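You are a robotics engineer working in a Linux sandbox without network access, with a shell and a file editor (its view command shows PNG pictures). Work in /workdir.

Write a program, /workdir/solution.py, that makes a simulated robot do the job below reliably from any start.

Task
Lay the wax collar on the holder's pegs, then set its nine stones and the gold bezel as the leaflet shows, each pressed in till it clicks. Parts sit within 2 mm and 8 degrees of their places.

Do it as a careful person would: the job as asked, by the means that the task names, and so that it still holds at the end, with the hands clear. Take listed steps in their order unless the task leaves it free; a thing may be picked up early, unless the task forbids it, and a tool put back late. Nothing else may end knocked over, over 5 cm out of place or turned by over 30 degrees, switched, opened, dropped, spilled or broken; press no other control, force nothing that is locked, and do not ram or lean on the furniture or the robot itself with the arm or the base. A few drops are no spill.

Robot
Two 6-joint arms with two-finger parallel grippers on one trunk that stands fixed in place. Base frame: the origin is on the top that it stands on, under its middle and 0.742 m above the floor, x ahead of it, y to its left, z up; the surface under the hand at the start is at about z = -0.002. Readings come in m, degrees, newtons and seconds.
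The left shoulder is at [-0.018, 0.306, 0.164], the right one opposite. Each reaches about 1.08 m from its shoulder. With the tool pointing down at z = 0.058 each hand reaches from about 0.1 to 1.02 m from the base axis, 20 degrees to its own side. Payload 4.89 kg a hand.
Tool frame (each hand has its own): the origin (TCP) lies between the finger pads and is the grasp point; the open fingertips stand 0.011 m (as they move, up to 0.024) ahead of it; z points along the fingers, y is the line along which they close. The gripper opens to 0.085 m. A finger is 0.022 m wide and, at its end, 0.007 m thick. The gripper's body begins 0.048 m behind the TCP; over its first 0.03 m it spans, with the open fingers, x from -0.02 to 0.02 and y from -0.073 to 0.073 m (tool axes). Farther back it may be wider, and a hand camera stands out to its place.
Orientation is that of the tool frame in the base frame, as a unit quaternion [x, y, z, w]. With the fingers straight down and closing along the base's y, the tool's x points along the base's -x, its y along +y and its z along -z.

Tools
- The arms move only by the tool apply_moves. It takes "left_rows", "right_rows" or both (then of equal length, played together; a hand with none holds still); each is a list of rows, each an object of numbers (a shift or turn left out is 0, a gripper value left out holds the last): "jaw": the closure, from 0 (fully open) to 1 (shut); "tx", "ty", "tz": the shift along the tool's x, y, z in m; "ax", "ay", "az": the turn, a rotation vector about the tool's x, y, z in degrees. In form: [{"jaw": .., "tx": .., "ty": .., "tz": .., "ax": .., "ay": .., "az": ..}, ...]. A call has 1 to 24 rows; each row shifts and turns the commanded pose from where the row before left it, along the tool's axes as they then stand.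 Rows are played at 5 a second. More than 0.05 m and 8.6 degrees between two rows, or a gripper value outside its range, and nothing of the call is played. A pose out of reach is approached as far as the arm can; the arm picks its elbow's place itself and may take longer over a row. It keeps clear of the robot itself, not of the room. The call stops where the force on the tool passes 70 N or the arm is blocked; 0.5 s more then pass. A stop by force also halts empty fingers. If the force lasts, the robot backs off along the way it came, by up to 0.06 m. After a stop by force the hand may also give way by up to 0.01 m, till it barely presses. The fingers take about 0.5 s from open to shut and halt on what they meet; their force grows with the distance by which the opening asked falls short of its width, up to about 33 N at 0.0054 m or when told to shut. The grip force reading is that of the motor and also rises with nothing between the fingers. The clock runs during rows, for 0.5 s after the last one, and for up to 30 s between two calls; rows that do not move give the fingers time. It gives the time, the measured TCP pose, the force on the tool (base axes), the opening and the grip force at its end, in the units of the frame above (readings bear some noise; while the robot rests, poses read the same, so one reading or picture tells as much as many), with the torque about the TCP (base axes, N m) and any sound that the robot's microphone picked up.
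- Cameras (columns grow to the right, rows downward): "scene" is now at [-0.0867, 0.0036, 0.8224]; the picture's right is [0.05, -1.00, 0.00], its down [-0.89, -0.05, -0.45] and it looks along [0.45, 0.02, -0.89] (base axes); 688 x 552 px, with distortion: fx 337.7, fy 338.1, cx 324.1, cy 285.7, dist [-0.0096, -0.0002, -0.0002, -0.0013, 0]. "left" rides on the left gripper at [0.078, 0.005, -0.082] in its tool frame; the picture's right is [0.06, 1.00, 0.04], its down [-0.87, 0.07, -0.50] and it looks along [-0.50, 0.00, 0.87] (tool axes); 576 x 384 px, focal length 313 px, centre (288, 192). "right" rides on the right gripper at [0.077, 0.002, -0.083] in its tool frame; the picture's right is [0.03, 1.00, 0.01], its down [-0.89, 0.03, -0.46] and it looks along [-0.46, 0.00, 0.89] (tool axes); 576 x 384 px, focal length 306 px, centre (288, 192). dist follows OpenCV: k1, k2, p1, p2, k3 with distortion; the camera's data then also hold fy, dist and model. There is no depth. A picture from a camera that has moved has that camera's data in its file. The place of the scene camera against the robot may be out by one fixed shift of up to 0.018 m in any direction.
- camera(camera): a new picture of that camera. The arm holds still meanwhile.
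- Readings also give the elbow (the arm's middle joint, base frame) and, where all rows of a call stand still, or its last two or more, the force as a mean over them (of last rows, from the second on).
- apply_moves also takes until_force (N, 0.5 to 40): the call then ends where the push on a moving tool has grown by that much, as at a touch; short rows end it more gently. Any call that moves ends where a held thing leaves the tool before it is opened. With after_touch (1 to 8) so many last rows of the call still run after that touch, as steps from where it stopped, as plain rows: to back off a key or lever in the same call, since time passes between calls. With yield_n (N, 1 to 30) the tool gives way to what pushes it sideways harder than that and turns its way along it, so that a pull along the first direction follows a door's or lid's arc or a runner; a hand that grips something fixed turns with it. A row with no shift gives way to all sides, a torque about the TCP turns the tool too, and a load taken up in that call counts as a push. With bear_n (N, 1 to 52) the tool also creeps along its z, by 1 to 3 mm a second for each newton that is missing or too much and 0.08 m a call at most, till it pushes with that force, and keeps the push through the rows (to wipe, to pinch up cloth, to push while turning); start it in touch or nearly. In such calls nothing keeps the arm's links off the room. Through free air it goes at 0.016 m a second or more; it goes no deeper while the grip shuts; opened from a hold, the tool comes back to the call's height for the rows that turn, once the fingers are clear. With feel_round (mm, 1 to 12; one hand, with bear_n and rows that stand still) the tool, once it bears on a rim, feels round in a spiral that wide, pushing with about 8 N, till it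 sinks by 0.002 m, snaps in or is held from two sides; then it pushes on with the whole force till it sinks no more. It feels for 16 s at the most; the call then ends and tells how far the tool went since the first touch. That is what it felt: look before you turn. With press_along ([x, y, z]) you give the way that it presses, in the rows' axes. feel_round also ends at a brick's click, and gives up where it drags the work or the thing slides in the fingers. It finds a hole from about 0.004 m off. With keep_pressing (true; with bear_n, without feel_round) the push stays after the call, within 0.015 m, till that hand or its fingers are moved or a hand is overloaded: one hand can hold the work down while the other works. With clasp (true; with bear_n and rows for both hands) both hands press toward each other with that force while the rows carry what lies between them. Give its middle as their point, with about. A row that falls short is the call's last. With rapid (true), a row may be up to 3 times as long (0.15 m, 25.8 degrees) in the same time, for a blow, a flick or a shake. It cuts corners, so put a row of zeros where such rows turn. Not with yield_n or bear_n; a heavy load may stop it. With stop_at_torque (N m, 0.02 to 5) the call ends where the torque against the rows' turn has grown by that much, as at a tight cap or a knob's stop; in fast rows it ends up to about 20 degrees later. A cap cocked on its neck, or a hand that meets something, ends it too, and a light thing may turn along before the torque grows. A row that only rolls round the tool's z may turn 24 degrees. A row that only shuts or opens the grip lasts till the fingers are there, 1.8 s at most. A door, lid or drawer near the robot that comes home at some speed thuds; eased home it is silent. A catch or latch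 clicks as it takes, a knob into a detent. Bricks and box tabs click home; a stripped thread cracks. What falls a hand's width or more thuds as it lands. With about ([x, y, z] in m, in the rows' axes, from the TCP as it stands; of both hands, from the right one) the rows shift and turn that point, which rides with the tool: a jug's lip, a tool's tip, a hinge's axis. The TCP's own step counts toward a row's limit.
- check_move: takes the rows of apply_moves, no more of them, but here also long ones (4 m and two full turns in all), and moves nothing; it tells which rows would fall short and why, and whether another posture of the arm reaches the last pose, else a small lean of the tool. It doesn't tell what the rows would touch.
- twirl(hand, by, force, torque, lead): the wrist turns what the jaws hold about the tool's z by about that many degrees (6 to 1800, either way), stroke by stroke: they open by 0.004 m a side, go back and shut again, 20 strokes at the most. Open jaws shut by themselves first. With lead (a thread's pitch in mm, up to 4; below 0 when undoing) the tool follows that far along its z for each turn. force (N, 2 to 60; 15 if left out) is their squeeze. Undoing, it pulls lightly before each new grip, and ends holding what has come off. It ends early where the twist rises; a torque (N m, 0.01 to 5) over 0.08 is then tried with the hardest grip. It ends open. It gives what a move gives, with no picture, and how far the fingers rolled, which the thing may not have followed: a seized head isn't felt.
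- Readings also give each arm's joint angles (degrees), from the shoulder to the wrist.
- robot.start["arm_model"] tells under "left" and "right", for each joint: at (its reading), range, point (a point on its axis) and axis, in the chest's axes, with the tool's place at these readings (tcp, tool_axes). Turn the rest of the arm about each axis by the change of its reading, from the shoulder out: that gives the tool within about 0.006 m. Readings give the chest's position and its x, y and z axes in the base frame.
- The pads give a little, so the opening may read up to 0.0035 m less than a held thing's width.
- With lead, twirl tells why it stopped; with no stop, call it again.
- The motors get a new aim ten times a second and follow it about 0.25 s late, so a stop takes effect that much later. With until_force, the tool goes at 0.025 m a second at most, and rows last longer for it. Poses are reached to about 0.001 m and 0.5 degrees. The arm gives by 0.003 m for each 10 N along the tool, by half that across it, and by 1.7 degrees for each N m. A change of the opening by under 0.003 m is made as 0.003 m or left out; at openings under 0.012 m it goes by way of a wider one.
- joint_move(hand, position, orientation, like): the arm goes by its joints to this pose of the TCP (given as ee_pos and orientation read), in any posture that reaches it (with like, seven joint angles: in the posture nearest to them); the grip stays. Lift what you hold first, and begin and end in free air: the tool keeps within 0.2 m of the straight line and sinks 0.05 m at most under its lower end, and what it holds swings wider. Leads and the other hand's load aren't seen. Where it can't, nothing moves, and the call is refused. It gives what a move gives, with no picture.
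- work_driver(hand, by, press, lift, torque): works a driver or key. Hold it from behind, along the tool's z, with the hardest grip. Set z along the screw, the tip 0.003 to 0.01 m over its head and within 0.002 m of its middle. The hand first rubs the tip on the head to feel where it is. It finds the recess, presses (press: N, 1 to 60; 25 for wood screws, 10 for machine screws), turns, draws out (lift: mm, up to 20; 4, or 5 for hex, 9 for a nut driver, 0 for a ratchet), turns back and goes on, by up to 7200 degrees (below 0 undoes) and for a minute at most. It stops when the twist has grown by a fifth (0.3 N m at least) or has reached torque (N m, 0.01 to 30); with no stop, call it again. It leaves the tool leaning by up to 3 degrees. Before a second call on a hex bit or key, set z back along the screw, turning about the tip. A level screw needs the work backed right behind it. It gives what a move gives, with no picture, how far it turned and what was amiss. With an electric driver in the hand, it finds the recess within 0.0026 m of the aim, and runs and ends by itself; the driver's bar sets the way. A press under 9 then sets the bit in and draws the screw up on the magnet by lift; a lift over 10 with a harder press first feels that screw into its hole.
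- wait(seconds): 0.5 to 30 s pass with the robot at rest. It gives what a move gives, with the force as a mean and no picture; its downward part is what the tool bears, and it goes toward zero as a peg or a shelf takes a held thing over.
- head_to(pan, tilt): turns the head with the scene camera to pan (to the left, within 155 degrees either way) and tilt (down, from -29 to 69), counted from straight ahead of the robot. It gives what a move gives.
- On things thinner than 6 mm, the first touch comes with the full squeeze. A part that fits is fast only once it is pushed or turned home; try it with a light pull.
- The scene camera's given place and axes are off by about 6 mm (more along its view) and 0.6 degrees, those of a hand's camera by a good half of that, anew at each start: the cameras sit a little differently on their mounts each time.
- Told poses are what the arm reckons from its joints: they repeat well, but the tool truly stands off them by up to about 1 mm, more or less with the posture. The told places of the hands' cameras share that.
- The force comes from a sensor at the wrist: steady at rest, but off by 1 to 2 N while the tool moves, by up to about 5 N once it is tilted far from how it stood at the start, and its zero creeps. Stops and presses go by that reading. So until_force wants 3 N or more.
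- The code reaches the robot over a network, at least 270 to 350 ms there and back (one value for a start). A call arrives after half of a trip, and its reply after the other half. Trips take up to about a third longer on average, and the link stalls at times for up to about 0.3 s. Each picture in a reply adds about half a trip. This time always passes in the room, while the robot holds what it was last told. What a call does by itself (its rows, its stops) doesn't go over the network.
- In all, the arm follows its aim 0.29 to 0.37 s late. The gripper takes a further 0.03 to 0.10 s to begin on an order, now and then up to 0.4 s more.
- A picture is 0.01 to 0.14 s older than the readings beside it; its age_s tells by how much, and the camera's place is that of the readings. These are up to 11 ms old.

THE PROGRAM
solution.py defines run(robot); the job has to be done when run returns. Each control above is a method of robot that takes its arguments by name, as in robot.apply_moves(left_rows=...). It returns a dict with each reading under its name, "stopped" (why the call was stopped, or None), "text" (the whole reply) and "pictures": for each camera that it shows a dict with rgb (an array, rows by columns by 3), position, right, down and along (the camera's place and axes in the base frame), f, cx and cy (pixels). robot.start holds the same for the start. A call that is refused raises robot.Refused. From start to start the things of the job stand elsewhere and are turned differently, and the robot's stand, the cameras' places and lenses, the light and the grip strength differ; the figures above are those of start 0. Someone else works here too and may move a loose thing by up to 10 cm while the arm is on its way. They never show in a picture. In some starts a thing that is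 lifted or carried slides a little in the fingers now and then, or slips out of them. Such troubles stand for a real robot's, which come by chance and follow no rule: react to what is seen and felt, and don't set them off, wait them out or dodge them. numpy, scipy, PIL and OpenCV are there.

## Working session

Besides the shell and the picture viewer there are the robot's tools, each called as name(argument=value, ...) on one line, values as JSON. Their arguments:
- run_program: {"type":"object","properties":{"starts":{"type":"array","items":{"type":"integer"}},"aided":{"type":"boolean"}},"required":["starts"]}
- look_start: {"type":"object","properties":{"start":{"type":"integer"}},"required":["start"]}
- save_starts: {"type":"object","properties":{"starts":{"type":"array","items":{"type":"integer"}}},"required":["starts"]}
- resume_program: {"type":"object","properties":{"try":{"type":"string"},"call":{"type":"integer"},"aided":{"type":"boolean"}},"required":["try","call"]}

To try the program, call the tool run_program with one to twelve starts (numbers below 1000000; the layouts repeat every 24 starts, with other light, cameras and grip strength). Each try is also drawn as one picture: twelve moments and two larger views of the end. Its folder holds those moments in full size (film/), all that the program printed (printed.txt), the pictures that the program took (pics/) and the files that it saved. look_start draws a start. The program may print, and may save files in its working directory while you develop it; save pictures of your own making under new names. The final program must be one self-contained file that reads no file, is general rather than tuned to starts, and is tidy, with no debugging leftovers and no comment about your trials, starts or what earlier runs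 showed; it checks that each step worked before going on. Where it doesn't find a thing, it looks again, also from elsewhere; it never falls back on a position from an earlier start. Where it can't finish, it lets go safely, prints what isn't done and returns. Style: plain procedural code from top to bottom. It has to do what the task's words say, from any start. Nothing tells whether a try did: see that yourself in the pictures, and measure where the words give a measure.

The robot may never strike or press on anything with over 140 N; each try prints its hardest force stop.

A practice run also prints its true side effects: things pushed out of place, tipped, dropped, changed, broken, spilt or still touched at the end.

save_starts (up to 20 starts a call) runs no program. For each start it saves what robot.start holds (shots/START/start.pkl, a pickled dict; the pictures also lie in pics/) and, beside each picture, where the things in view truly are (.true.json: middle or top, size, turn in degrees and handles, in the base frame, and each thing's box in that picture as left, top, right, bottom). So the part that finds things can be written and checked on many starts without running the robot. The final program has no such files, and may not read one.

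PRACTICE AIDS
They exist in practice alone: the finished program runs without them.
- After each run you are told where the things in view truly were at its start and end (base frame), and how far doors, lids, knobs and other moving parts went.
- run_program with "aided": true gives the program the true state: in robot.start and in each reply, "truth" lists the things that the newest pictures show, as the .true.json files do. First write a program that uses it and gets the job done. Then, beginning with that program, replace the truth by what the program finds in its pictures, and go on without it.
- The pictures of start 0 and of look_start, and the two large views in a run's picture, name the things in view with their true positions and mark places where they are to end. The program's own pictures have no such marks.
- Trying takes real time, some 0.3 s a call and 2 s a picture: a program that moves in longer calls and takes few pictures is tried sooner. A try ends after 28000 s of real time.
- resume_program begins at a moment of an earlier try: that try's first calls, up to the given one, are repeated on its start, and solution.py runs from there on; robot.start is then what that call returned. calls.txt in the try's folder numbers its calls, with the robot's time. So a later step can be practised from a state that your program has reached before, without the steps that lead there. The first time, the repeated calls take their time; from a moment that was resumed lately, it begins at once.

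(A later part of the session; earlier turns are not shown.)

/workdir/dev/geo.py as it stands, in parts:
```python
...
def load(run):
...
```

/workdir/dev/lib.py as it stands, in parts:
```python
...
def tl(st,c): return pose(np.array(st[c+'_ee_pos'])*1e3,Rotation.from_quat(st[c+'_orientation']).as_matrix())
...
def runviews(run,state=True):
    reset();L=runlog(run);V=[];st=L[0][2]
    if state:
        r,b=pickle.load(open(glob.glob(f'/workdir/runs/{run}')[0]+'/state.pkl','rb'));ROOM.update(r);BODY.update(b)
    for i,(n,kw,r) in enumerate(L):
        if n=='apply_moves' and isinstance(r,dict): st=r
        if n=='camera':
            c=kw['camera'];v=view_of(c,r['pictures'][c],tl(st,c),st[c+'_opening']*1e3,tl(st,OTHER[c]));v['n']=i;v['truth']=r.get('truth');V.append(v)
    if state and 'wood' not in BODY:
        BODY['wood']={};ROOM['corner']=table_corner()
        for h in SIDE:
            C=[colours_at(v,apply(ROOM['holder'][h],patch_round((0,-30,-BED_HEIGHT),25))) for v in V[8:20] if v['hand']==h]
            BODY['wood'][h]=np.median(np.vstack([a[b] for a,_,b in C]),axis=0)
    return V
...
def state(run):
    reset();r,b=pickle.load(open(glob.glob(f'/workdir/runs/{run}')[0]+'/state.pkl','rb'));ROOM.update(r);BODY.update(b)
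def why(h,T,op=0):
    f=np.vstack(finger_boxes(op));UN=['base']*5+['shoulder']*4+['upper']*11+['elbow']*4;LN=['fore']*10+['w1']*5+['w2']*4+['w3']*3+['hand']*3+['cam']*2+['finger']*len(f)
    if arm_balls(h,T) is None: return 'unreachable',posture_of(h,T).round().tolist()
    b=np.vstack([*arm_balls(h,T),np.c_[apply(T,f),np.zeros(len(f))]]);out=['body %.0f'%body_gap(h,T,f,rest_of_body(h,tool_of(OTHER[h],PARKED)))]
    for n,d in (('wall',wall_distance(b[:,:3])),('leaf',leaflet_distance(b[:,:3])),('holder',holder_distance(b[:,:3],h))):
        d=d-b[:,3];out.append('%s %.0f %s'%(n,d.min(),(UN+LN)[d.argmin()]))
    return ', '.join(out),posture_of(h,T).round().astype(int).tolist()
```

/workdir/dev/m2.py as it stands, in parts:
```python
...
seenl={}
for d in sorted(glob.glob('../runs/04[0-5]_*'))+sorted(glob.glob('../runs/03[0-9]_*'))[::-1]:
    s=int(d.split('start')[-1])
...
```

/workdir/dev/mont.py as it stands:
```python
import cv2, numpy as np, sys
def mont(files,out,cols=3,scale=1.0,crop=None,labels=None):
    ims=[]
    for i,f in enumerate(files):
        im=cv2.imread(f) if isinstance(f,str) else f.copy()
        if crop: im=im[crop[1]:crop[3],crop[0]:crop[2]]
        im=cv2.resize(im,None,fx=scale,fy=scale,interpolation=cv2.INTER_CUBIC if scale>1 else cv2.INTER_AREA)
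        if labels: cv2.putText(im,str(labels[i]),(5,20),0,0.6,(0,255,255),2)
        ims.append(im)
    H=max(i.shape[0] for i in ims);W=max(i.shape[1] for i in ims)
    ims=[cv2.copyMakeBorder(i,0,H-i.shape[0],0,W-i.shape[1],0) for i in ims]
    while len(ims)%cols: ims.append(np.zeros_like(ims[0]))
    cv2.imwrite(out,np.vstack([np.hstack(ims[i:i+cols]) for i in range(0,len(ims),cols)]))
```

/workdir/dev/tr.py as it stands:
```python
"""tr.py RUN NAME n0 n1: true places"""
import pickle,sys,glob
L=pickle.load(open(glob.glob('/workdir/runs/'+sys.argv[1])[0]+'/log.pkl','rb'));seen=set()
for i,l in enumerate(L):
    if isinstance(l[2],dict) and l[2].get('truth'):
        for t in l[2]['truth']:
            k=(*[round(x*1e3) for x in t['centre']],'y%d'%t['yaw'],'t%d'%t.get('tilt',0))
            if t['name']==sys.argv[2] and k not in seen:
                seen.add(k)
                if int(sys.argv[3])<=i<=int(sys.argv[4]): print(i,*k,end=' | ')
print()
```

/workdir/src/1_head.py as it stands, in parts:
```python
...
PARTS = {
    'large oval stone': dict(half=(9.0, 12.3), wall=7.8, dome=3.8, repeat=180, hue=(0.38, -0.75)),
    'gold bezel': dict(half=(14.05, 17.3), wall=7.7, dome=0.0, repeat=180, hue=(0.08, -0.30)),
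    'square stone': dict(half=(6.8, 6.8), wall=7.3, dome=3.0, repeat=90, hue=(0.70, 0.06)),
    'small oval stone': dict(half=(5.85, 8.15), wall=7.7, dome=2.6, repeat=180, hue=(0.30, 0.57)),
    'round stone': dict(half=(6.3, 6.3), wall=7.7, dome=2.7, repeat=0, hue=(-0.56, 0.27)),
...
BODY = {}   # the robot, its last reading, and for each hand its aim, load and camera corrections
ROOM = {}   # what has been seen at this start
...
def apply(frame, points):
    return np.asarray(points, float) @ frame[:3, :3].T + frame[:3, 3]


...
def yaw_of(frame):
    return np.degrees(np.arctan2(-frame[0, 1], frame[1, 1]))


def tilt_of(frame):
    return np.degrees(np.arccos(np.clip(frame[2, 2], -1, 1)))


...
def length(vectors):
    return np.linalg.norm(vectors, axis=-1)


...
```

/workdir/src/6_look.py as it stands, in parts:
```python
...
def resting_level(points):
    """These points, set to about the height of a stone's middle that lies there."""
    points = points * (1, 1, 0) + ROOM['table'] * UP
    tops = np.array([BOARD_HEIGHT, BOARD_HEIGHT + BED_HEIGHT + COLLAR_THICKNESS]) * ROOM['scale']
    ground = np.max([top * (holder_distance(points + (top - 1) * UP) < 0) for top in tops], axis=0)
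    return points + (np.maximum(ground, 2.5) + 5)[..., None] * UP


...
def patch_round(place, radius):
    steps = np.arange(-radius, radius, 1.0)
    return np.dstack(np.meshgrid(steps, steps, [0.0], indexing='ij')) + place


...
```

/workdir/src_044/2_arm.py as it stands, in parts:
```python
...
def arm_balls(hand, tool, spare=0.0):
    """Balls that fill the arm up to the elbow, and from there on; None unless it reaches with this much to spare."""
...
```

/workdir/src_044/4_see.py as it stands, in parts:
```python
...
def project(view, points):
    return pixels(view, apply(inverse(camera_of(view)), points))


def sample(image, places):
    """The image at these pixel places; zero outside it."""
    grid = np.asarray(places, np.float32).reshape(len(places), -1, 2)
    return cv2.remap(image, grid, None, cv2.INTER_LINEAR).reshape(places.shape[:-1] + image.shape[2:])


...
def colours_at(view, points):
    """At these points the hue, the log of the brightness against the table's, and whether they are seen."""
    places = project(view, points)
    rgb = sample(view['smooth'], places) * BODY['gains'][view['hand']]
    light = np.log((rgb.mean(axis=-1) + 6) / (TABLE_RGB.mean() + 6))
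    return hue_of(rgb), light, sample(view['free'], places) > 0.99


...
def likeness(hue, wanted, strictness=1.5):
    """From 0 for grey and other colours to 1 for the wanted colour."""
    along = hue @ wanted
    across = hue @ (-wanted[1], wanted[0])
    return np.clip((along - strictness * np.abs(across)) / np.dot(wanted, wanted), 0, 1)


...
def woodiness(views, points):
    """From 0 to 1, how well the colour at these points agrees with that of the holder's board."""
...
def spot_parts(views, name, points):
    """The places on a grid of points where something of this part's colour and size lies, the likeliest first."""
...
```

```bash
cd /workdir/dev && awk '$1>=537 && $1<=568' ../runs/045_start135/trace.txt | cut -c1-250 | grep -v "take_view\|spot_parts" | head -24; awk '$1>=378 && $1<=393' ../runs/045_start135/trace.txt | cut -c1-250; awk '$1>=140 && $1<=150' ../runs/045_start133/trace.txt | cut -c1-250;awk '$1>=214 && $1<=223' ../runs/045_start133/trace.txt | cut -c1-250
```

```text
 537  put_down(right round stone <-7.5 0.0 19.2 y-121.4 t16.8>) -> [630.0, -336.0, 5.41]
 537   travel(right <545.8 -284.8 59.4 y-60.3 t74.0>) -> False | <546.6 -285.0 80.2 y-60.6 t74.0> F[0.0, -3.0, 3.4] op13.2 g77.7  d): the arm was blocked; the commanded pose is n
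 540    glide(right <545.8 -284.8 59.4 y-60.3 t74.0>) -> False | <546.6 -285.0 80.2 y-60.6 t74.0> F[0.0, -3.0, 3.4] op13.2 g77.7  d): the arm was blocked; the commanded pose is n
 541   travel(right <569.8 -284.8 59.4 y-60.3 t74.0>) -> False | <571.7 -284.4 79.9 y-60.4 t73.3> F[-0.5, -3.1, 3.0] op13.2 g77.3  d): the arm was blocked (hand on something outsi
 543    glide(right <569.8 -284.8 59.4 y-60.3 t74.0>) -> False | <571.7 -284.4 79.9 y-60.4 t73.3> F[-0.5, -3.1, 3.0] op13.2 g77.3  d): the arm was blocked (hand on something outsi
 544   travel(right <581.9 -263.9 59.4 y-90.3 t74.0>) -> True | <581.6 -263.5 59.4 y-90.4 t74.3> F[-0.2, -2.1, 3.1] op13.2 g77.7  
 546    glide(right <581.9 -263.9 59.4 y-90.3 t74.0>) -> True | <581.6 -263.5 59.4 y-90.4 t74.3> F[-0.2, -2.1, 3.1] op13.2 g77.7  
 547   glide(right <581.9 -263.9 29.4 y-90.3 t74.0> until_force=10) -> True | <581.5 -263.5 29.6 y-90.4 t74.3> F[-0.5, -2.0, 3.0] op13.2 g77.7  
 548   lower_until_touch(right <581.9 -263.9 19.4 y-90.3 t74.0> 4 force=5) -> 9.11
 548    glide(right <581.9 -263.9 15.4 y-90.3 t74.0> 1.50 until_force=5) -> False | <581.6 -263.5 28.5 y-90.4 t74.2> F[-5.1, -2.2, 14.1] op13.2 g77.7  d): the force on the tool changed by as much as 
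 549   glide(right <581.9 -263.9 59.4 y-90.3 t74.0>) -> True | <581.6 -263.5 59.4 y-90.3 t74.3> F[-0.3, -1.7, 2.8] op13.2 g77.8  
 550   travel(right <545.8 -308.8 59.4 y-60.3 t74.0>) -> False | <545.9 -308.7 84.6 y-60.2 t74.0> F[-0.3, -3.3, 2.8] op13.2 g77.9  d): the arm was blocked (hand on something outsi
 552    glide(right <545.8 -308.8 59.4 y-60.3 t74.0>) -> False | <545.9 -308.7 84.6 y-60.2 t74.0> F[-0.3, -3.3, 2.8] op13.2 g77.9  d): the arm was blocked (hand on something outsi
 553   travel(right <545.8 -332.8 59.4 y-60.3 t74.0>) -> False | <546.7 -332.5 82.7 y-61.1 t71.0> F[-1.1, -3.8, 3.8] op13.2 g77.7  d): the force on the tool passed its limit at 10
 555    glide(right <545.8 -332.8 59.4 y-60.3 t74.0>) -> False | <546.7 -332.5 82.7 y-61.1 t71.0> F[-1.1, -3.8, 3.8] op13.2 g77.7  d): the force on the tool passed its limit at 10
 556   travel(right <581.9 -311.9 59.4 y-90.3 t74.0>) -> True | <581.8 -311.7 59.0 y-90.1 t73.8> F[-0.4, -1.8, 3.0] op13.2 g78.1  
 558    glide(right <581.9 -311.9 59.4 y-90.3 t74.0>) -> True | <581.8 -311.7 59.0 y-90.1 t73.8> F[-0.4, -1.8, 3.0] op13.2 g78.1  
 559   glide(right <581.9 -311.9 29.4 y-90.3 t74.0> until_force=10) -> True | <581.8 -311.9 29.0 y-90.1 t73.8> F[0.0, -1.5, 3.0] op13.2 g77.7  
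 560   lower_until_touch(right <581.9 -311.9 19.4 y-90.3 t74.0> 4 force=5) -> 8.31
 560    glide(right <581.9 -311.9 15.4 y-90.3 t74.0> 1.50 until_force=5) -> False | <582.0 -311.7 27.7 y-90.1 t73.7> F[-2.0, 0.7, 9.3] op13.2 g77.8  d): the force on the tool changed by as much as 
 561   glide(right <581.9 -311.9 59.4 y-90.3 t74.0>) -> True | <582.1 -312.0 59.0 y-90.1 t73.8> F[-0.7, -1.8, 2.6] op13.2 g78.0  
 562   travel(right <677.9 -287.9 59.4 y-90.3 t74.0>) -> False | <681.1 -284.5 92.6 y-90.3 t71.9> F[-0.4, -1.9, 2.8] op13.2 g77.8  d): the arm was blocked (hand on something outsi
 564    glide(right <677.9 -287.9 59.4 y-90.3 t74.0>) -> False | <681.1 -284.5 92.6 y-90.3 t71.9> F[-0.4, -1.9, 2.8] op13.2 g77.8  d): the arm was blocked (hand on something outsi
 565   travel(right <617.9 -356.6 59.4 y-120.3 t74.0>) -> True | <617.5 -356.6 59.4 y-120.4 t74.1> F[-0.1, -0.4, 3.1] op13.2 g78.3  
 378   glide(left <410.6 -95.6 51.4 y0.0 t0.1> 8.00) -> True | <411.0 -95.3 51.2 y0.1 t0.4> F[0.4, 1.2, 0.1] op13.2 g77.0  
 379  put_down(left round stone <-0.2 -0.0 18.8 y-179.9 t0.4>) -> [150.0, -240.0, 5.41]
 379   travel(left <176.2 -60.6 54.2 y-149.9 t74.0>) -> True | <176.1 -60.6 54.4 y-149.9 t74.0> F[0.0, 2.8, -2.6] op13.2 g77.4  
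 383    glide(left <176.2 -60.6 54.2 y-149.9 t74.0>) -> True | <176.1 -60.6 54.4 y-149.9 t74.0> F[0.0, 2.8, -2.6] op13.2 g77.4  
 384   glide(left <176.2 -60.6 24.2 y-149.9 t74.0> until_force=10) -> False | <176.1 -61.0 27.2 y-149.9 t73.9> F[0.0, 2.9, -3.7] op13.2 g77.6  ): the force on the tool changed by as much as w
 385   glide(left <176.2 -60.6 54.2 y-149.9 t74.0>) -> True | <176.2 -60.7 54.3 y-149.8 t74.1> F[0.0, 3.1, -3.6] op13.2 g77.5  
 386   travel(left <170.8 -252.0 57.1 y-29.9 t66.6>) -> True | <170.2 -252.1 56.7 y-29.9 t66.7> F[1.3, 3.9, 0.2] op13.2 g77.8  
 389    glide(left <170.8 -252.0 57.1 y-29.9 t66.6>) -> True | <170.2 -252.1 56.7 y-29.9 t66.7> F[1.3, 3.9, 0.2] op13.2 g77.8  
 390   glide(left <170.8 -252.0 27.1 y-29.9 t66.6> until_force=10) -> True | <170.8 -252.0 27.0 y-29.9 t66.7> F[1.3, 4.2, 0.0] op13.2 g77.2  
 391   lower_until_touch(left <170.8 -252.0 17.1 y-29.9 t66.6> 4 force=5) -> 2.08
 391    glide(left <170.8 -252.0 13.1 y-29.9 t66.6> 1.50 until_force=5) -> False | <170.8 -251.8 19.2 y-29.7 t66.6> F[1.0, 3.9, 1.4] op13.2 g77.8  ): the force on the tool changed by as much as w
 392   open_to(left 21.20) -> None | <170.8 -251.8 19.2 y-29.7 t66.6> F[1.1, 3.9, 0.3] op21.6 g0.1  
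 393   glide(left <170.8 -251.9 49.2 y-29.8 t66.6> 8.00) -> True | <170.6 -251.8 49.1 y-29.9 t66.7> F[1.1, 4.3, -0.2] op21.6 g0.0  
 142   spot_parts((view) large oval stone [..]) -> ((0.81 [53.14, 77.75, 0.64]))
 142   look_at(left [53.14, 77.75, 0.64] 165 -0.26 -25 (view)) -> view
 142    travel(left <57.8 93.4 95.3 y-20.3 t25.0>) -> True | <57.8 92.6 94.9 y-20.2 t24.9> F[0.5, 0.5, -0.1] op0.0 g19.6  
 145   locate_part((view view) large oval stone [53.14, 77.75, 0.64]) -> {pose:<58.1 77.2 1.1 y76.6 t0.0> scale:1.05 match:0.94 leeway:0}
 145   doming((view view) large oval stone <58.1 77.2 1.1 y76.6 t0.0>) -> [4.05, 3.38]
 145   right_way_up((view view) large oval stone {pose:<58.1 77.2 1.1 y76.6 t0.0> scale:1.05 match:0.94 leeway:0}) -> <58.2 77.2 -7.4 y-103.2 t0.0>
 145    doming((view view) large oval stone <58.1 77.2 1.1 y76.6 t0.0>) -> [4.05, 3.38]
 145    fit_outline((view view) outline <58.1 77.2 -7.1 y-103.4 t0.0>) -> {pose:<58.2 77.2 -7.4 y-103.2 t0.0> scale:1.05 match:0.93}
 145  take_part(left large oval stone <58.2 77.2 -7.4 y-103.2 t0.0> view) -> <3.5 -0.0 27.3 y0.2 t0.4>
 145   open_to(left 32.77) -> None | <57.8 92.6 94.9 y-20.2 t24.9> F[1.0, 0.5, 0.1] op32.8 g0.1  
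 146   travel(left <58.2 77.2 41.7 y-103.2 t0.0>) -> False | <58.4 80.4 187.3 y-20.2 t24.8> F[0.2, 0.4, 0.0] op32.8 g0.0  ): the arm was blocked (forearm on something out
 148   travel(left <57.5 74.2 41.7 y-103.2 t0.0>) -> True | <58.5 74.5 42.3 y-103.2 t0.2> F[0.5, 0.5, -0.3] op32.8 g0.1  
 150    glide(left <57.5 74.2 41.7 y-103.2 t0.0>) -> True | <58.5 74.5 42.3 y-103.2 t0.2> F[0.5, 0.5, -0.3] op32.8 g0.1  
 217    glide(right <150.0 106.4 52.2 y156.5 t74.0>) -> True | <150.0 106.0 52.6 y156.7 t74.1> F[1.6, 1.1, 3.1] op29.7 g23.4  
 218   glide(right <150.0 106.4 22.2 y156.5 t74.0> until_force=10) -> True | <150.1 106.2 22.8 y156.5 t74.1> F[2.4, 1.4, 4.0] op29.7 g23.7  
 219   lower_until_touch(right <150.0 106.4 12.2 y156.5 t74.0> 4 force=5) -> 8.18
 219    glide(right <150.0 106.4 8.2 y156.5 t74.0> 1.50 until_force=5) -> False | <149.9 106.3 20.4 y156.7 t73.8> F[0.7, 1.9, 3.5] op29.7 g23.6  d): the force on the tool changed by as much as 
 220   glide(right <150.0 106.4 52.2 y156.5 t74.0>) -> True | <150.3 106.7 52.6 y156.6 t74.1> F[3.3, 1.5, 3.2] op29.7 g23.6  
 221   travel(right <489.0 -266.0 52.2 y-83.5 t74.0>) -> False | <161.4 95.9 83.7 y153.1 t73.3> F[2.2, 0.6, 3.6] op0.0 g19.0  d): the held thing left the tool; the commanded 
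 223  check_sighting(gold bezel [161.4, 95.9, 0.64]) -> (right <146.3 96.8 -6.3 y-107.1 t0.0> view)
 223   look_at(right [161.4, 95.9, 0.64] 170 153.12 15) -> view
 223    travel(right <115.2 141.2 73.3 y133.1 t15.0>) -> True | <115.7 141.5 72.9 y132.9 t15.0> F[0.8, 0.8, 1.2] op0.0 g18.8  
```

```bash
cd /workdir/dev && cat > m3.py <<'E'
from lib import *
for run,ns in (('045_start135',(384,391,540,548,560,564,569,570)),('045_start133',(147,219))):
    state(run);L=pickle.load(open(f'../runs/{run}/log.pkl','rb'))
    for n in ns:
        for k in (n,n+1):
            l=L[k]
            if l[0]=='apply_moves' and l[2]['stopped']:
                h='left' if 'left_rows' in l[1] else 'right';T=tl(l[2],h);u,lo=arm_balls(h,T)
                print(run,k,h,T[:3,3],why(h,T,13),'\n   low',(lo[:,2]-lo[:,3]-ROOM['table'])[[9,10,14,18,21,22,23]].round(),'knuckle',lo[18,:3].round(),'w1',lo[10,:3].round(),l[2][h+'_ft_force'],l[2][h+'_wrist_torque'],l[2]['stopped'][:150]);break
E
python m3.py
```

```text
045_start135 384 left [176.1 -61.   27.2] ('body 24, wall 50 base, leaf 222 finger, holder 57 finger', [85, 489, 27, 56, -60, -30]) 
   low [139. 137. 137.  54.  34.  10.  17.] knuckle [ -25. -178.   94.] w1 [ 110. -110.  177.] [0.0, 2.9, -3.7] [0.17, -0.49, -0.47] stopped in row 4 (left hand): the force on the tool changed by as much as was asked; the commanded pose now lies on the row's line, as far along as th
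045_start135 391 left [ 170.8 -251.8   19.2] ('body 46, wall 50 base, leaf 75 w1, holder 31 finger', [60, 635, 19, 64, 27, 13]) 
   low [166. 164. 164.  75.  47.  12.  22.] knuckle [ 364. -362.  115.] w1 [ 462. -253.  205.] [1.0, 3.9, 1.4] [-0.3, -0.04, 0.54] stopped in row 9 (left hand): the force on the tool changed by as much as was asked; the commanded pose now lies on the row's line, as far along as th
045_start135 540 right [ 546.6 -285.    80.2] ('body 191, wall 93 w2, leaf 106 finger, holder 155 finger', [-19, 415, 80, 69, 39, 14]) 
   low [202. 200. 200. 106.  87.  63.  69.] knuckle [ 661. -488.  147.] w1 [ 581. -608.  240.] [0.0, -3.0, 3.4] [-0.2, -0.21, -0.2] stopped in row 6 (right hand): the arm was blocked; the commanded pose is now the measured one
045_start135 548 right [ 581.6 -263.5   28.5] ('body 199, wall 133 finger, leaf 92 finger, holder 157 finger', [-23, 418, 28, 54, 63, 33]) 
   low [137. 135. 135.  54.  35.  11.  17.] knuckle [ 580. -496.   94.] w1 [ 471. -602.  175.] [-5.1, -2.2, 14.1] [-1.36, -0.09, -0.42] stopped in row 3 (right hand): the force on the tool changed by as much as was asked; the commanded pose now lies on the row's line, as far along as t
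045_start135 560 right [ 582.  -311.7   27.7] ('body 209, wall 136 finger, leaf 139 finger, holder 155 shoulder', [-28, 411, 28, 58, 58, 28]) 
   low [142. 140. 140.  55.  36.  11.  18.] knuckle [ 582. -544.   96.] w1 [ 469. -643.  180.] [-2.0, 0.7, 9.3] [-0.84, -0.05, -0.11] stopped in row 3 (right hand): the force on the tool changed by as much as was asked; the commanded pose now lies on the row's line, as far along as t
045_start135 564 right [ 681.1 -284.5   92.6] ('body 195, wall 36 finger, leaf 135 finger, holder 164 shoulder', [-21, 531, 93, 47, 63, 38]) 
   low [202. 200. 200. 127. 106.  78.  86.] knuckle [ 678. -514.  168.] w1 [ 564. -620.  241.] [-0.4, -1.9, 2.8] [-0.22, 0.03, -0.02] stopped in row 4 (right hand): the arm was blocked (hand on something outside); the commanded pose is now the measured one
045_start135 569 right [ 617.9 -357.1   27.1] ('body 155, wall 130 finger, leaf 188 finger, holder 150 shoulder', [-34, 426, 27, 12, 73, 77]) 
   low [79. 77. 77. 56. 36. 10. 18.] knuckle [ 500. -557.   96.] w1 [ 340. -618.  117.] [-0.1, 0.3, 2.9] [-0.32, 0.25, 0.05] stopped in row 5 (right hand): the force on the tool changed by as much as was asked; the commanded pose now lies on the row's line, as far along as t
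045_start133 147 left [ 58.4  80.4 187.3] ('body -6, wall 1 elbow, leaf 345 base, holder 216 finger', [83, 337, 187, -12, -22, 60]) 
   low [355. 353. 353. 374. 310. 234. 257.] knuckle [-37. 116. 407.] w1 [ 90. 230. 386.] [0.2, 0.4, 0.0] [-0.07, -0.03, -0.04] stopped in row 5 (left hand): the arm was blocked (forearm on something outside); the commanded pose is now the measured one
045_start133 219 right [149.9 106.3  20.4] ('body 14, wall 392 w2, leaf 254 finger, holder 61 finger', [89, 528, 20, 53, -63, -34]) 
   low [136. 134. 134.  55.  35.  10.  17.] knuckle [-64. 198.  88.] w1 [ 75. 135. 167.] [0.7, 1.9, 3.5] [0.18, 0.44, -0.32] stopped in row 4 (right hand): the force on the tool changed by as much as was asked; the commanded pose now lies on the row's line, as far along as t
```

```bash
cd /workdir/dev && cat > m4.py <<'E'
from lib import *
R=[]
for d in sorted(glob.glob('../runs/04[0-5]_*')):
    run=os.path.basename(d)
    if not os.path.exists(d+'/state.pkl'): continue
    state(run);L=pickle.load(open(d+'/log.pkl','rb'))
    for k,l in enumerate(L):
        if l[0]=='apply_moves' and isinstance(l[2],dict) and 'until_force' in l[1]:
            h='left' if 'left_rows' in l[1] else 'right';T=tl(l[2],h);lean=180-tilt_of(T)
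            if lean>58:
                p=[m[2] for m in L[:k] if m[0]=='apply_moves'][-1];dF=np.subtract(l[2][h+'_ft_force'],p[h+'_ft_force']);dT=np.subtract(l[2][h+'_wrist_torque'],p[h+'_wrist_torque'])@T[:3,:3]
                if l[2]['stopped']: R.append((round(lean,1),round(T[2,3]-ROOM['table'],1),round(apply(T,(0,0,-90))[2]-42-ROOM['table'],1),round(dF[2],1),round(dT[1],2),run[:3]+run[9:],k,h[0]))
for r in sorted(R): print(*r)
E
python m4.py
```

```text
59.8 21.4 24.6 0.6 0.13 045139 538 r
59.8 21.5 24.8 0.7 -0.0 045144 617 l
59.8 21.9 25.1 1.1 -0.08 044136 430 l
59.8 22.2 25.5 0.6 -0.08 043143 458 l
59.9 21.3 24.5 0.7 0.07 045138 490 l
59.9 22.2 25.3 0.2 0.08 045139 561 r
59.9 22.6 25.7 0.0 0.1 044139 389 l
59.9 23.0 26.1 0.5 0.02 045145 313 r
60.0 21.5 24.5 0.9 0.08 044140 627 l
60.0 21.5 24.5 1.2 -0.04 044132 357 r
60.0 21.6 24.6 0.8 -0.01 044131 690 r
60.0 21.8 24.8 0.4 0.01 044136 675 l
60.0 22.1 25.0 0.9 -0.0 044136 728 l
60.0 22.3 25.3 1.4 -0.05 045131 463 l
60.0 23.0 25.9 1.7 -0.06 044133 339 r
60.1 21.5 24.3 0.7 -0.0 045111 1110 l
60.1 21.6 24.4 1.2 0.02 045133 540 r
60.1 21.8 24.6 0.4 -0.04 045140 394 l
60.1 22.0 24.8 0.7 0.01 045133 380 r
60.1 22.0 24.9 1.2 -0.04 045135 819 r
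60.1 22.4 25.2 0.9 0.04 044136 284 l
60.1 22.4 25.3 1.1 -0.05 045138 614 l
60.2 21.6 24.3 0.9 0.07 045145 464 r
60.2 21.7 24.5 1.3 -0.1 045135 899 r
60.2 22.2 24.8 0.9 -0.04 044136 788 l
60.2 22.2 24.9 0.4 0.04 045135 603 r
60.2 22.3 25.0 0.9 -0.06 045138 673 l
60.2 31.8 34.6 0.1 0.04 044135 596 l
60.3 25.8 28.3 0.5 0.15 045111 198 r
60.6 23.4 25.6 0.8 0.02 045131 437 l
66.5 20.6 14.4 0.8 0.04 045135 517 r
66.6 18.8 12.5 1.4 -0.05 045135 391 l
66.6 21.7 15.4 0.6 0.14 045133 516 r
71.4 24.3 11.1 -0.3 0.04 045144 294 l
72.6 25.9 10.9 -15.4 1.27 044131 578 l
73.4 26.7 10.4 0.2 -0.04 045135 569 r
73.6 30.9 14.4 -0.1 0.02 045144 326 l
73.7 27.3 10.5 6.3 -0.57 045135 560 r
73.8 26.6 9.8 -1.1 0.14 044135 771 l
73.8 26.8 9.9 2.8 -0.22 045107 270 r
73.8 27.0 10.1 0.9 -0.08 044140 188 r
73.8 27.3 10.4 -0.5 0.16 045133 219 r
73.8 27.5 10.6 -11.3 1.07 044138 224 r
73.8 27.8 10.9 -0.8 0.09 045144 334 l
73.9 26.8 9.7 -1.1 0.12 045135 384 l
73.9 27.4 10.4 0.5 -0.03 044132 298 r
73.9 27.7 10.7 -1.0 0.11 045138 466 l
73.9 27.9 10.9 7.1 -0.56 045131 403 l
74.0 27.5 10.3 -0.8 0.07 045133 316 r
74.0 28.4 11.3 0.4 -0.07 044131 380 l
74.1 28.2 10.9 0.2 -0.05 045144 319 l
74.1 28.6 11.3 0.1 -0.0 044131 404 l
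74.2 28.1 10.6 11.1 -1.11 045135 548 r
```

```bash
cd /workdir/dev && cat > m5.py <<'E'
from lib import *
for d in sorted(glob.glob('../runs/0[2-4]*')):
    if not (os.path.exists(d+'/state.pkl') and os.path.exists(d+'/log.pkl')): continue
    run=os.path.basename(d)
    try: L=pickle.load(open(d+'/log.pkl','rb'))
    except Exception: continue
    for k,l in enumerate(L):
        if l[0]=='apply_moves' and isinstance(l[2],dict) and 'outside' in str(l[2]['stopped']) and 'hand on' not in l[2]['stopped']:
            state(run);h='left' if 'left_rows' in l[1] else 'right';T=tl(l[2],h);u,lo=arm_balls(h,T)
            print(run,k,h,l[2]['stopped'][28:90],l[2][h+'_elbow'],u[-4].round(),u[-1].round(),lo[0].round(), 'corner' in ROOM and (ROOM['corner'][:2,3].round(),round(yaw_of(ROOM['corner']),1),why(h,T)[0]))
E
python m5.py; ls ../runs/045_start133/film | head -20
```

```text
021_start15 6 left ): the arm was blocked (forearm on something outside); the com [0.0108, 0.4821, 0.5821] [ -6. 471. 582.  55.] [-106.  405.  582.   55.] [ 11. 482. 582.  38.] False
021_start15 8 left : the arm was blocked (forearm on something outside); the comm [0.0152, 0.4819, 0.5819] [ -2. 471. 582.  55.] [-105.  410.  582.   55.] [ 15. 481. 582.  38.] False
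021_start15 10 left : the arm was blocked (forearm on something outside); the comm [0.0171, 0.4831, 0.5818] [ -0. 473. 582.  55.] [-105.  416.  582.   55.] [ 18. 483. 582.  38.] False
027_start0 276 right d): the arm was blocked (forearm on something outside); the co [0.138, -0.128, 0.4631] [ 119. -123.  463.   55.] [  4. -89. 463.  55.] [ 138. -129.  463.   38.] False
034_start17 823 left : the arm was blocked (forearm on something outside); the comm [0.293, 0.2349, 0.4681] [281. 219. 468.  55.] [208. 124. 468.  55.] [293. 235. 468.  38.] (array([659., 746.]), np.float64(6.0), 'body 46, wall 167 base, leaf 60 finger, holder 23 finger')
045_start133 147 left : the arm was blocked (forearm on something outside); the comm [0.033, 0.5791, 0.557] [ 13. 576. 558.  55.] [-106.  561.  558.   55.] [ 33. 578. 558.  38.] (array([708., 679.]), np.float64(1.0), 'body -4, wall 1 elbow, leaf 345 base, holder 216 finger')
00_0s.png
01_52s.png
02_98s.png
03_173s.png
04_275s.png
05_432s.png
06_598s.png
07_780s.png
08_966s.png
09_1189s.png
10_1463s.png
11_1707s.png
```

View /workdir/runs/045_start133/film.png

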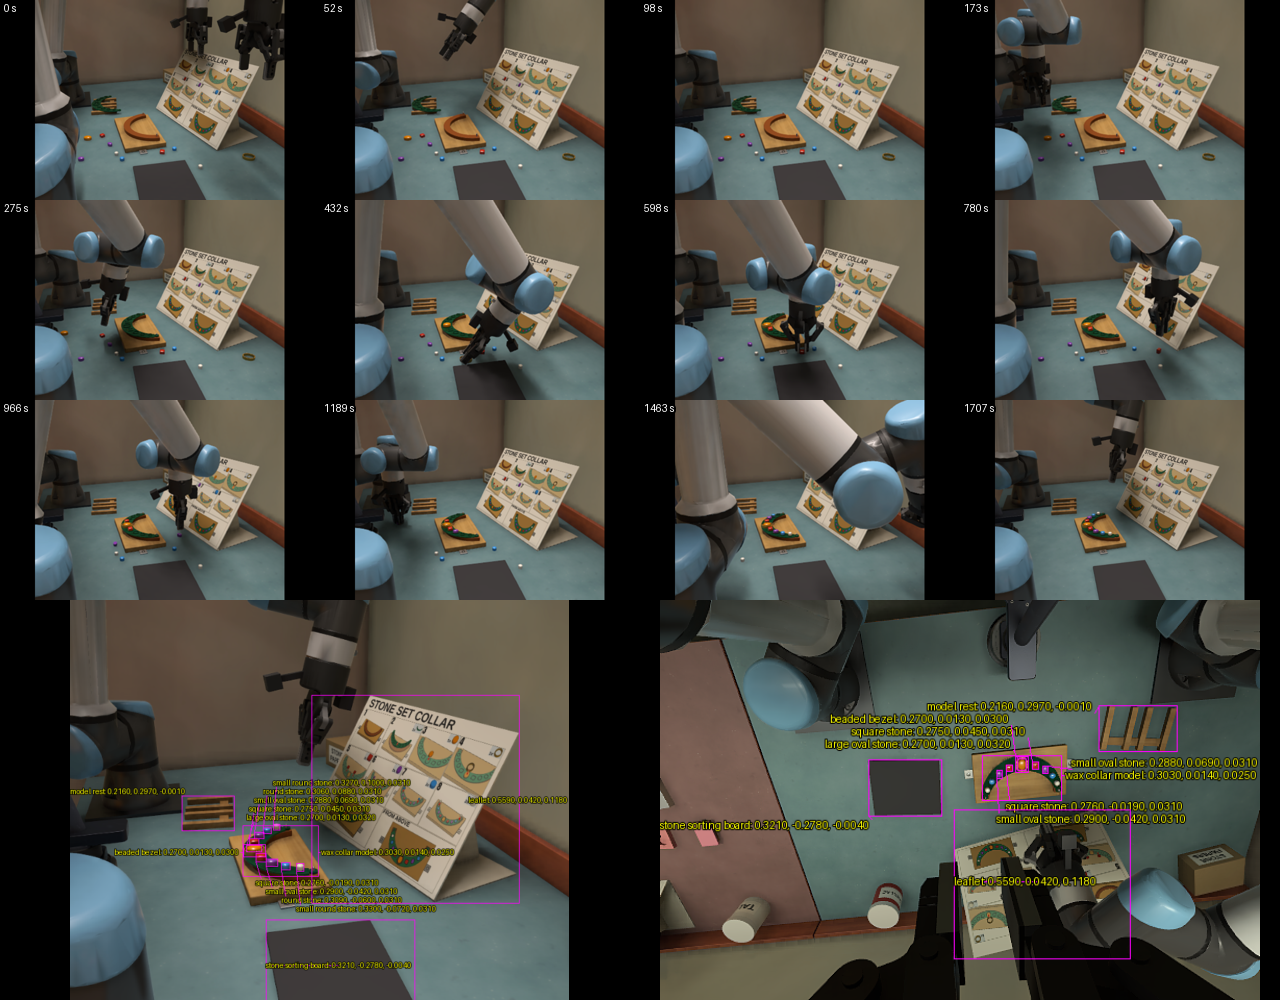

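```bash
cd /workdir/dev && python tr.py 045_start111 "square stone" 499 660 | cut -c1-600; python tr.py 045_start111 "beaded bezel" 195 470 | cut -c1-700; awk '$1>=503 && $1<=520' ../runs/045_start111/trace.txt | grep "locate_part\|doming\|spot_parts"| cut -c1-220;  awk '$1>=806 && $1<=822' ../runs/045_start111/trace.txt | grep -v "doming\|spot_parts"| cut -c1-220; python tr.py 045_start111 "small oval stone" 797 822 | cut -c1-600; python tr.py 045_start111 "square stone" 797 822 | cut -c1-600; cat v1.py
```

```text
500 310 -142 41 y99 t0 | 530 358 -371 11 y35 t0 | 531 358 -371 33 y35 t0 | 533 299 -118 56 y95 t0 | 535 299 -118 44 y95 t0 | 536 299 -119 39 y95 t0 | 536 310 -142 41 y99 t7 | 537 299 -118 38 y95 t0 | 537 310 -142 40 y101 t6 | 538 311 -142 40 y101 t6 | 649 310 -142 41 y101 t6 | 650 310 -142 62 y101 t6 | 652 344 -119 22 y162 t0 | 
195 377 -27 72 y122 t45 | 196 341 97 51 y139 t30 | 197 341 97 21 y140 t30 | 198 341 97 10 y140 t30 | 199 337 100 4 y140 t0 | 
 505   spot_parts((view) square stone [..]) -> ((0.77 [312.8, -144.1, 38.08]))
 508   locate_part((view view) square stone [312.8, -144.1, 38.08]) -> {pose:<310.5 -141.6 44.2 y6.7 t0.0> scale:1.03 match:0.67 leeway:0}
 508   doming((view view) square stone <310.5 -141.6 44.2 y6.7 t0.0>) -> [3.62, 4.06]
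 511   locate_part((view view view) square stone [312.8, -144.1, 38.08]) -> {pose:<310.6 -140.4 43.5 y-86.4 t21.9> scale:1.03 match:0.66 leeway:25}
 511   doming((view view view) square stone <310.6 -140.4 43.5 y-86.4 t21.9>) -> [4.13, 5.19, 3.23]
 514   locate_part((view view view view) square stone [312.8, -144.1, 38.08]) -> {pose:<310.2 -141.8 44.1 y3.4 t0.0> scale:1.03 match:0.55 leeway:0}
 514   doming((view view view view) square stone <310.2 -141.8 44.1 y3.4 t0.0>) -> [3.57, 4.08, 3.14, 4.35]
 517   spot_parts((view view view view view) square stone [..]) -> ((0.67 [312.8, -140.1, 38.08]))
 520   spot_parts((view) square stone [..]) -> ((0.76 [363.0, -373.0, 8.54]))
 808   look_at(left [300.4, -43.1, 38.08] 165 -15.66 -25 (view)) -> view
 808    travel(left <307.6 -34.6 130.1 y-15.7 t25.0>) -> True | <307.6 -34.5 130.1 y-15.7 t24.7> F[1.9, -0.1, -0.1] op0.0 g52.5  
 811   locate_part((view view) small oval stone [300.4, -43.1, 38.08]) -> {pose:<302.7 -39.7 35.2 y-89.1 t32.0> scale:1.03 match:0.84 leeway:25}
 811   right_way_up((view view) small oval stone {pose:<302.7 -39.7 35.2 y-89.1 t32.0> scale:1.03 match:0.84 leeway:25}) -> <302.7 -39.7 35.2 y-89.1 t32.0>
 811  take_part(left small oval stone <302.7 -39.7 35.2 y-89.1 t32.0> view) -> <-5.4 -0.0 24.2 y156.1 t31.7>
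 811   open_to(left 22.84) -> None | <307.5 -34.5 130.0 y-15.7 t25.2> F[2.0, 0.2, -0.2] op22.8 g0.0  
 812   travel(left <299.4 -47.5 82.0 y67.2 t0.0>) -> True | <300.2 -47.5 81.6 y67.2 t0.2> F[1.0, -0.3, 1.1] op22.8 g0.1  
 815   fit_outline((view) outline <302.7 -39.7 35.2 y-89.1 t32.0>) -> {pose:<302.7 -39.4 35.4 y-89.0 t32.0> scale:1.03 match:0.65}
 815   glide(left <299.4 -47.3 69.2 y67.3 t0.1> 8.00) -> True | <299.7 -47.3 69.1 y67.2 t0.2> F[1.3, -0.3, 0.8] op22.8 g0.1  
 816   lower_until_touch(left <299.4 -47.3 60.2 y67.3 t0.1> 10) -> -1.34
 816    glide(left <299.4 -47.3 50.2 y67.3 t0.1> 1.50 until_force=3) -> False | <299.6 -47.2 58.9 y67.2 t0.2> F[1.0, 0.1, 1.3] op22.8 g0.1  ): the force on the tool changed by as much as w
 817   height_error(left small oval stone <302.7 -39.4 35.4 y-89.0 t32.0>) -> 0.00
 817   glide(left <299.4 -47.3 60.2 y67.3 t0.1> 5.00) -> True | <299.5 -47.3 60.0 y67.2 t0.2> F[1.0, 0.2, 0.5] op22.8 g0.0  
 818   open_to(left 0) -> None | <299.0 -43.9 59.6 y67.2 t0.4> F[3.7, 2.8, 2.4] op15.2 g65.1 pop ): the force on the tool passed its limit at 70 
 819   glide(left <299.4 -47.3 82.2 y67.3 t0.1> 8.00) -> True | <298.3 -44.9 81.1 y67.2 t0.3> F[1.1, 0.1, -0.2] op15.2 g65.5  
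 820  put_down(left small oval stone <-5.4 -0.0 24.2 y156.1 t31.7>) -> [198.0, -120.0, 6.04]
 820   travel(left <201.2 -112.5 64.5 y67.2 t31.7>) -> True | <200.7 -112.4 64.6 y67.1 t31.4> F[0.2, 0.3, 0.9] op15.2 g65.8  
 822   glide(left <201.2 -112.5 34.5 y67.2 t31.7> until_force=10) -> True | <201.3 -112.6 34.5 y67.1 t31.4> F[0.2, 0.4, 0.8] op15.2 g65.7  
797 302 -42 40 y-87 t34 | 818 300 -41 41 y-66 t36 | 819 299 -42 62 y-66 t35 | 821 198 -119 47 y-72 t4 | 822 198 -119 17 y-71 t4 | 
818 294 -57 40 y172 t3 | 819 294 -58 62 y172 t3 | 821 193 -133 55 y170 t35 | 822 193 -133 25 y170 t35 | 
"""v1.py RUN n0 n1 x y z [half]: crops round a point"""
from lib import *
run=sys.argv[1];n0,n1=map(int,sys.argv[2:4]);p=np.array(list(map(float,sys.argv[4:7])));half=int(sys.argv[7]) if len(sys.argv)>7 else 60
V=[v for v in runviews(run) if n0<=v['n']<=n1][:8];ims=[]
for v in V:
    z=400/(2*half);c=project(v,p)-half
    im=cv2.warpAffine(bgr(v),np.array([[z,0,-z*c[0]],[0,z,-z*c[1]]],float),(400,400),flags=cv2.INTER_CUBIC)
    cv2.putText(im,str(v['n']),(5,20),0,.6,(0,255,255),2);ims.append(im)
mont(ims,'../view/a.png',4,1)
```

```bash
cd /workdir/dev && awk '$1>=200 && $1<=212' ../runs/045_start111/trace.txt | grep "check_s\|locate_part\|doming\|spot_parts"| cut -c1-260; python v1.py 045_start111 200 212 337 100 5 70
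```

```text
 201  check_sighting(gold bezel [342.0, 96.0, 6.04]) -> None
 205   spot_parts((view) gold bezel [..]) -> (24)
 208   spot_parts((view) gold bezel [..]) -> (39)
 211   spot_parts((view view view) gold bezel [..]) -> (11)
 211  check_sighting(gold bezel [295.0, -89.0, 38.08]) -> None
```

View /workdir/view/a.png

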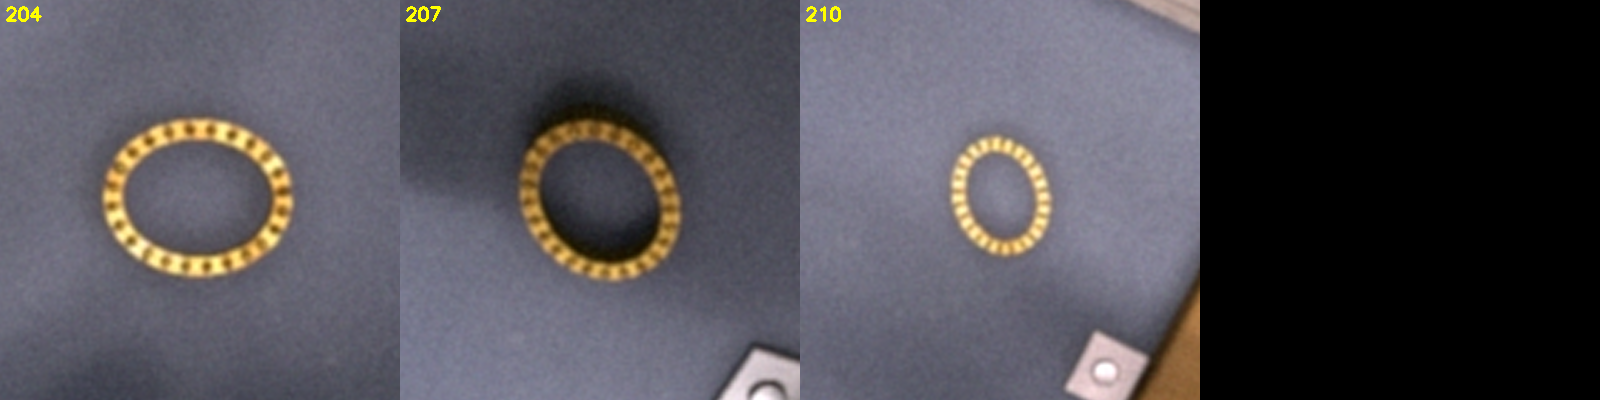

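```bash
cd /workdir/dev && cat > m6.py <<'E'
from lib import *
V={v['n']:v for v in runviews('045_start111')};name='gold bezel';part=PARTS[name]
P=resting_level(patch_round(np.array([342.,96,6]),70));ims=[]
print(BODY['wood'])
for n in (204,207,210):
    v=V[n];hue,light,seen=colours_at(v,P);w=woodiness([v],P);lk=likeness(hue,part['hue'],.5)
    ring=(hue[...,1]<-.2)&(length(P[...,:2]-(337,100))<22);print(n,np.median(hue[ring],0),np.median(w[ring]),np.median(lk[ring]),[(round(s,2),p[:2]) for s,p in spot_parts([v],name,P) if length(p[:2]-(337,100))<30],len(spot_parts([v],name,P)))
    ims+=[cv2.resize(sample(v['rgb'],project(v,P))[...,::-1].astype(np.uint8),None,fx=2,fy=2)]+[cv2.resize(cv2.cvtColor((a*255).astype(np.uint8),8),None,fx=2,fy=2) for a in (w,lk)]
mont(ims,'../view/a.png',6,1)
E
python m6.py
```

```text
{'left': array([ 0.2 , -0.72], dtype=float32), 'right': array([ 0.16, -0.59], dtype=float32)}
204 [-0.01 -0.49] 0.0 1.0 [] 24
207 [ 0.07 -0.68] 0.0 1.0 [] 39
210 [-0.05 -0.34] 0.0 0.779553864506765 [] 16
```

```bash
cd /workdir/dev && cat >> m6.py <<'E'
for n in (204,210):
    print(V[n]['hand'],[(round(s,2),p[:2].tolist()) for s,p in spot_parts([V[n]],name,P)][:30:4])
E
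python m6.py | tail -2
```

```text
right [(0.46, [359.0, 33.0]), (0.42, [346.0, 33.0]), (0.4, [327.0, 31.0]), (0.36, [324.0, 31.0]), (0.33, [302.0, 30.0]), (0.21, [314.0, 31.0])]
right [(0.44, [283.0, 27.0]), (0.42, [321.0, 30.0]), (0.33, [382.0, 33.0]), (0.28, [326.0, 31.0])]
```

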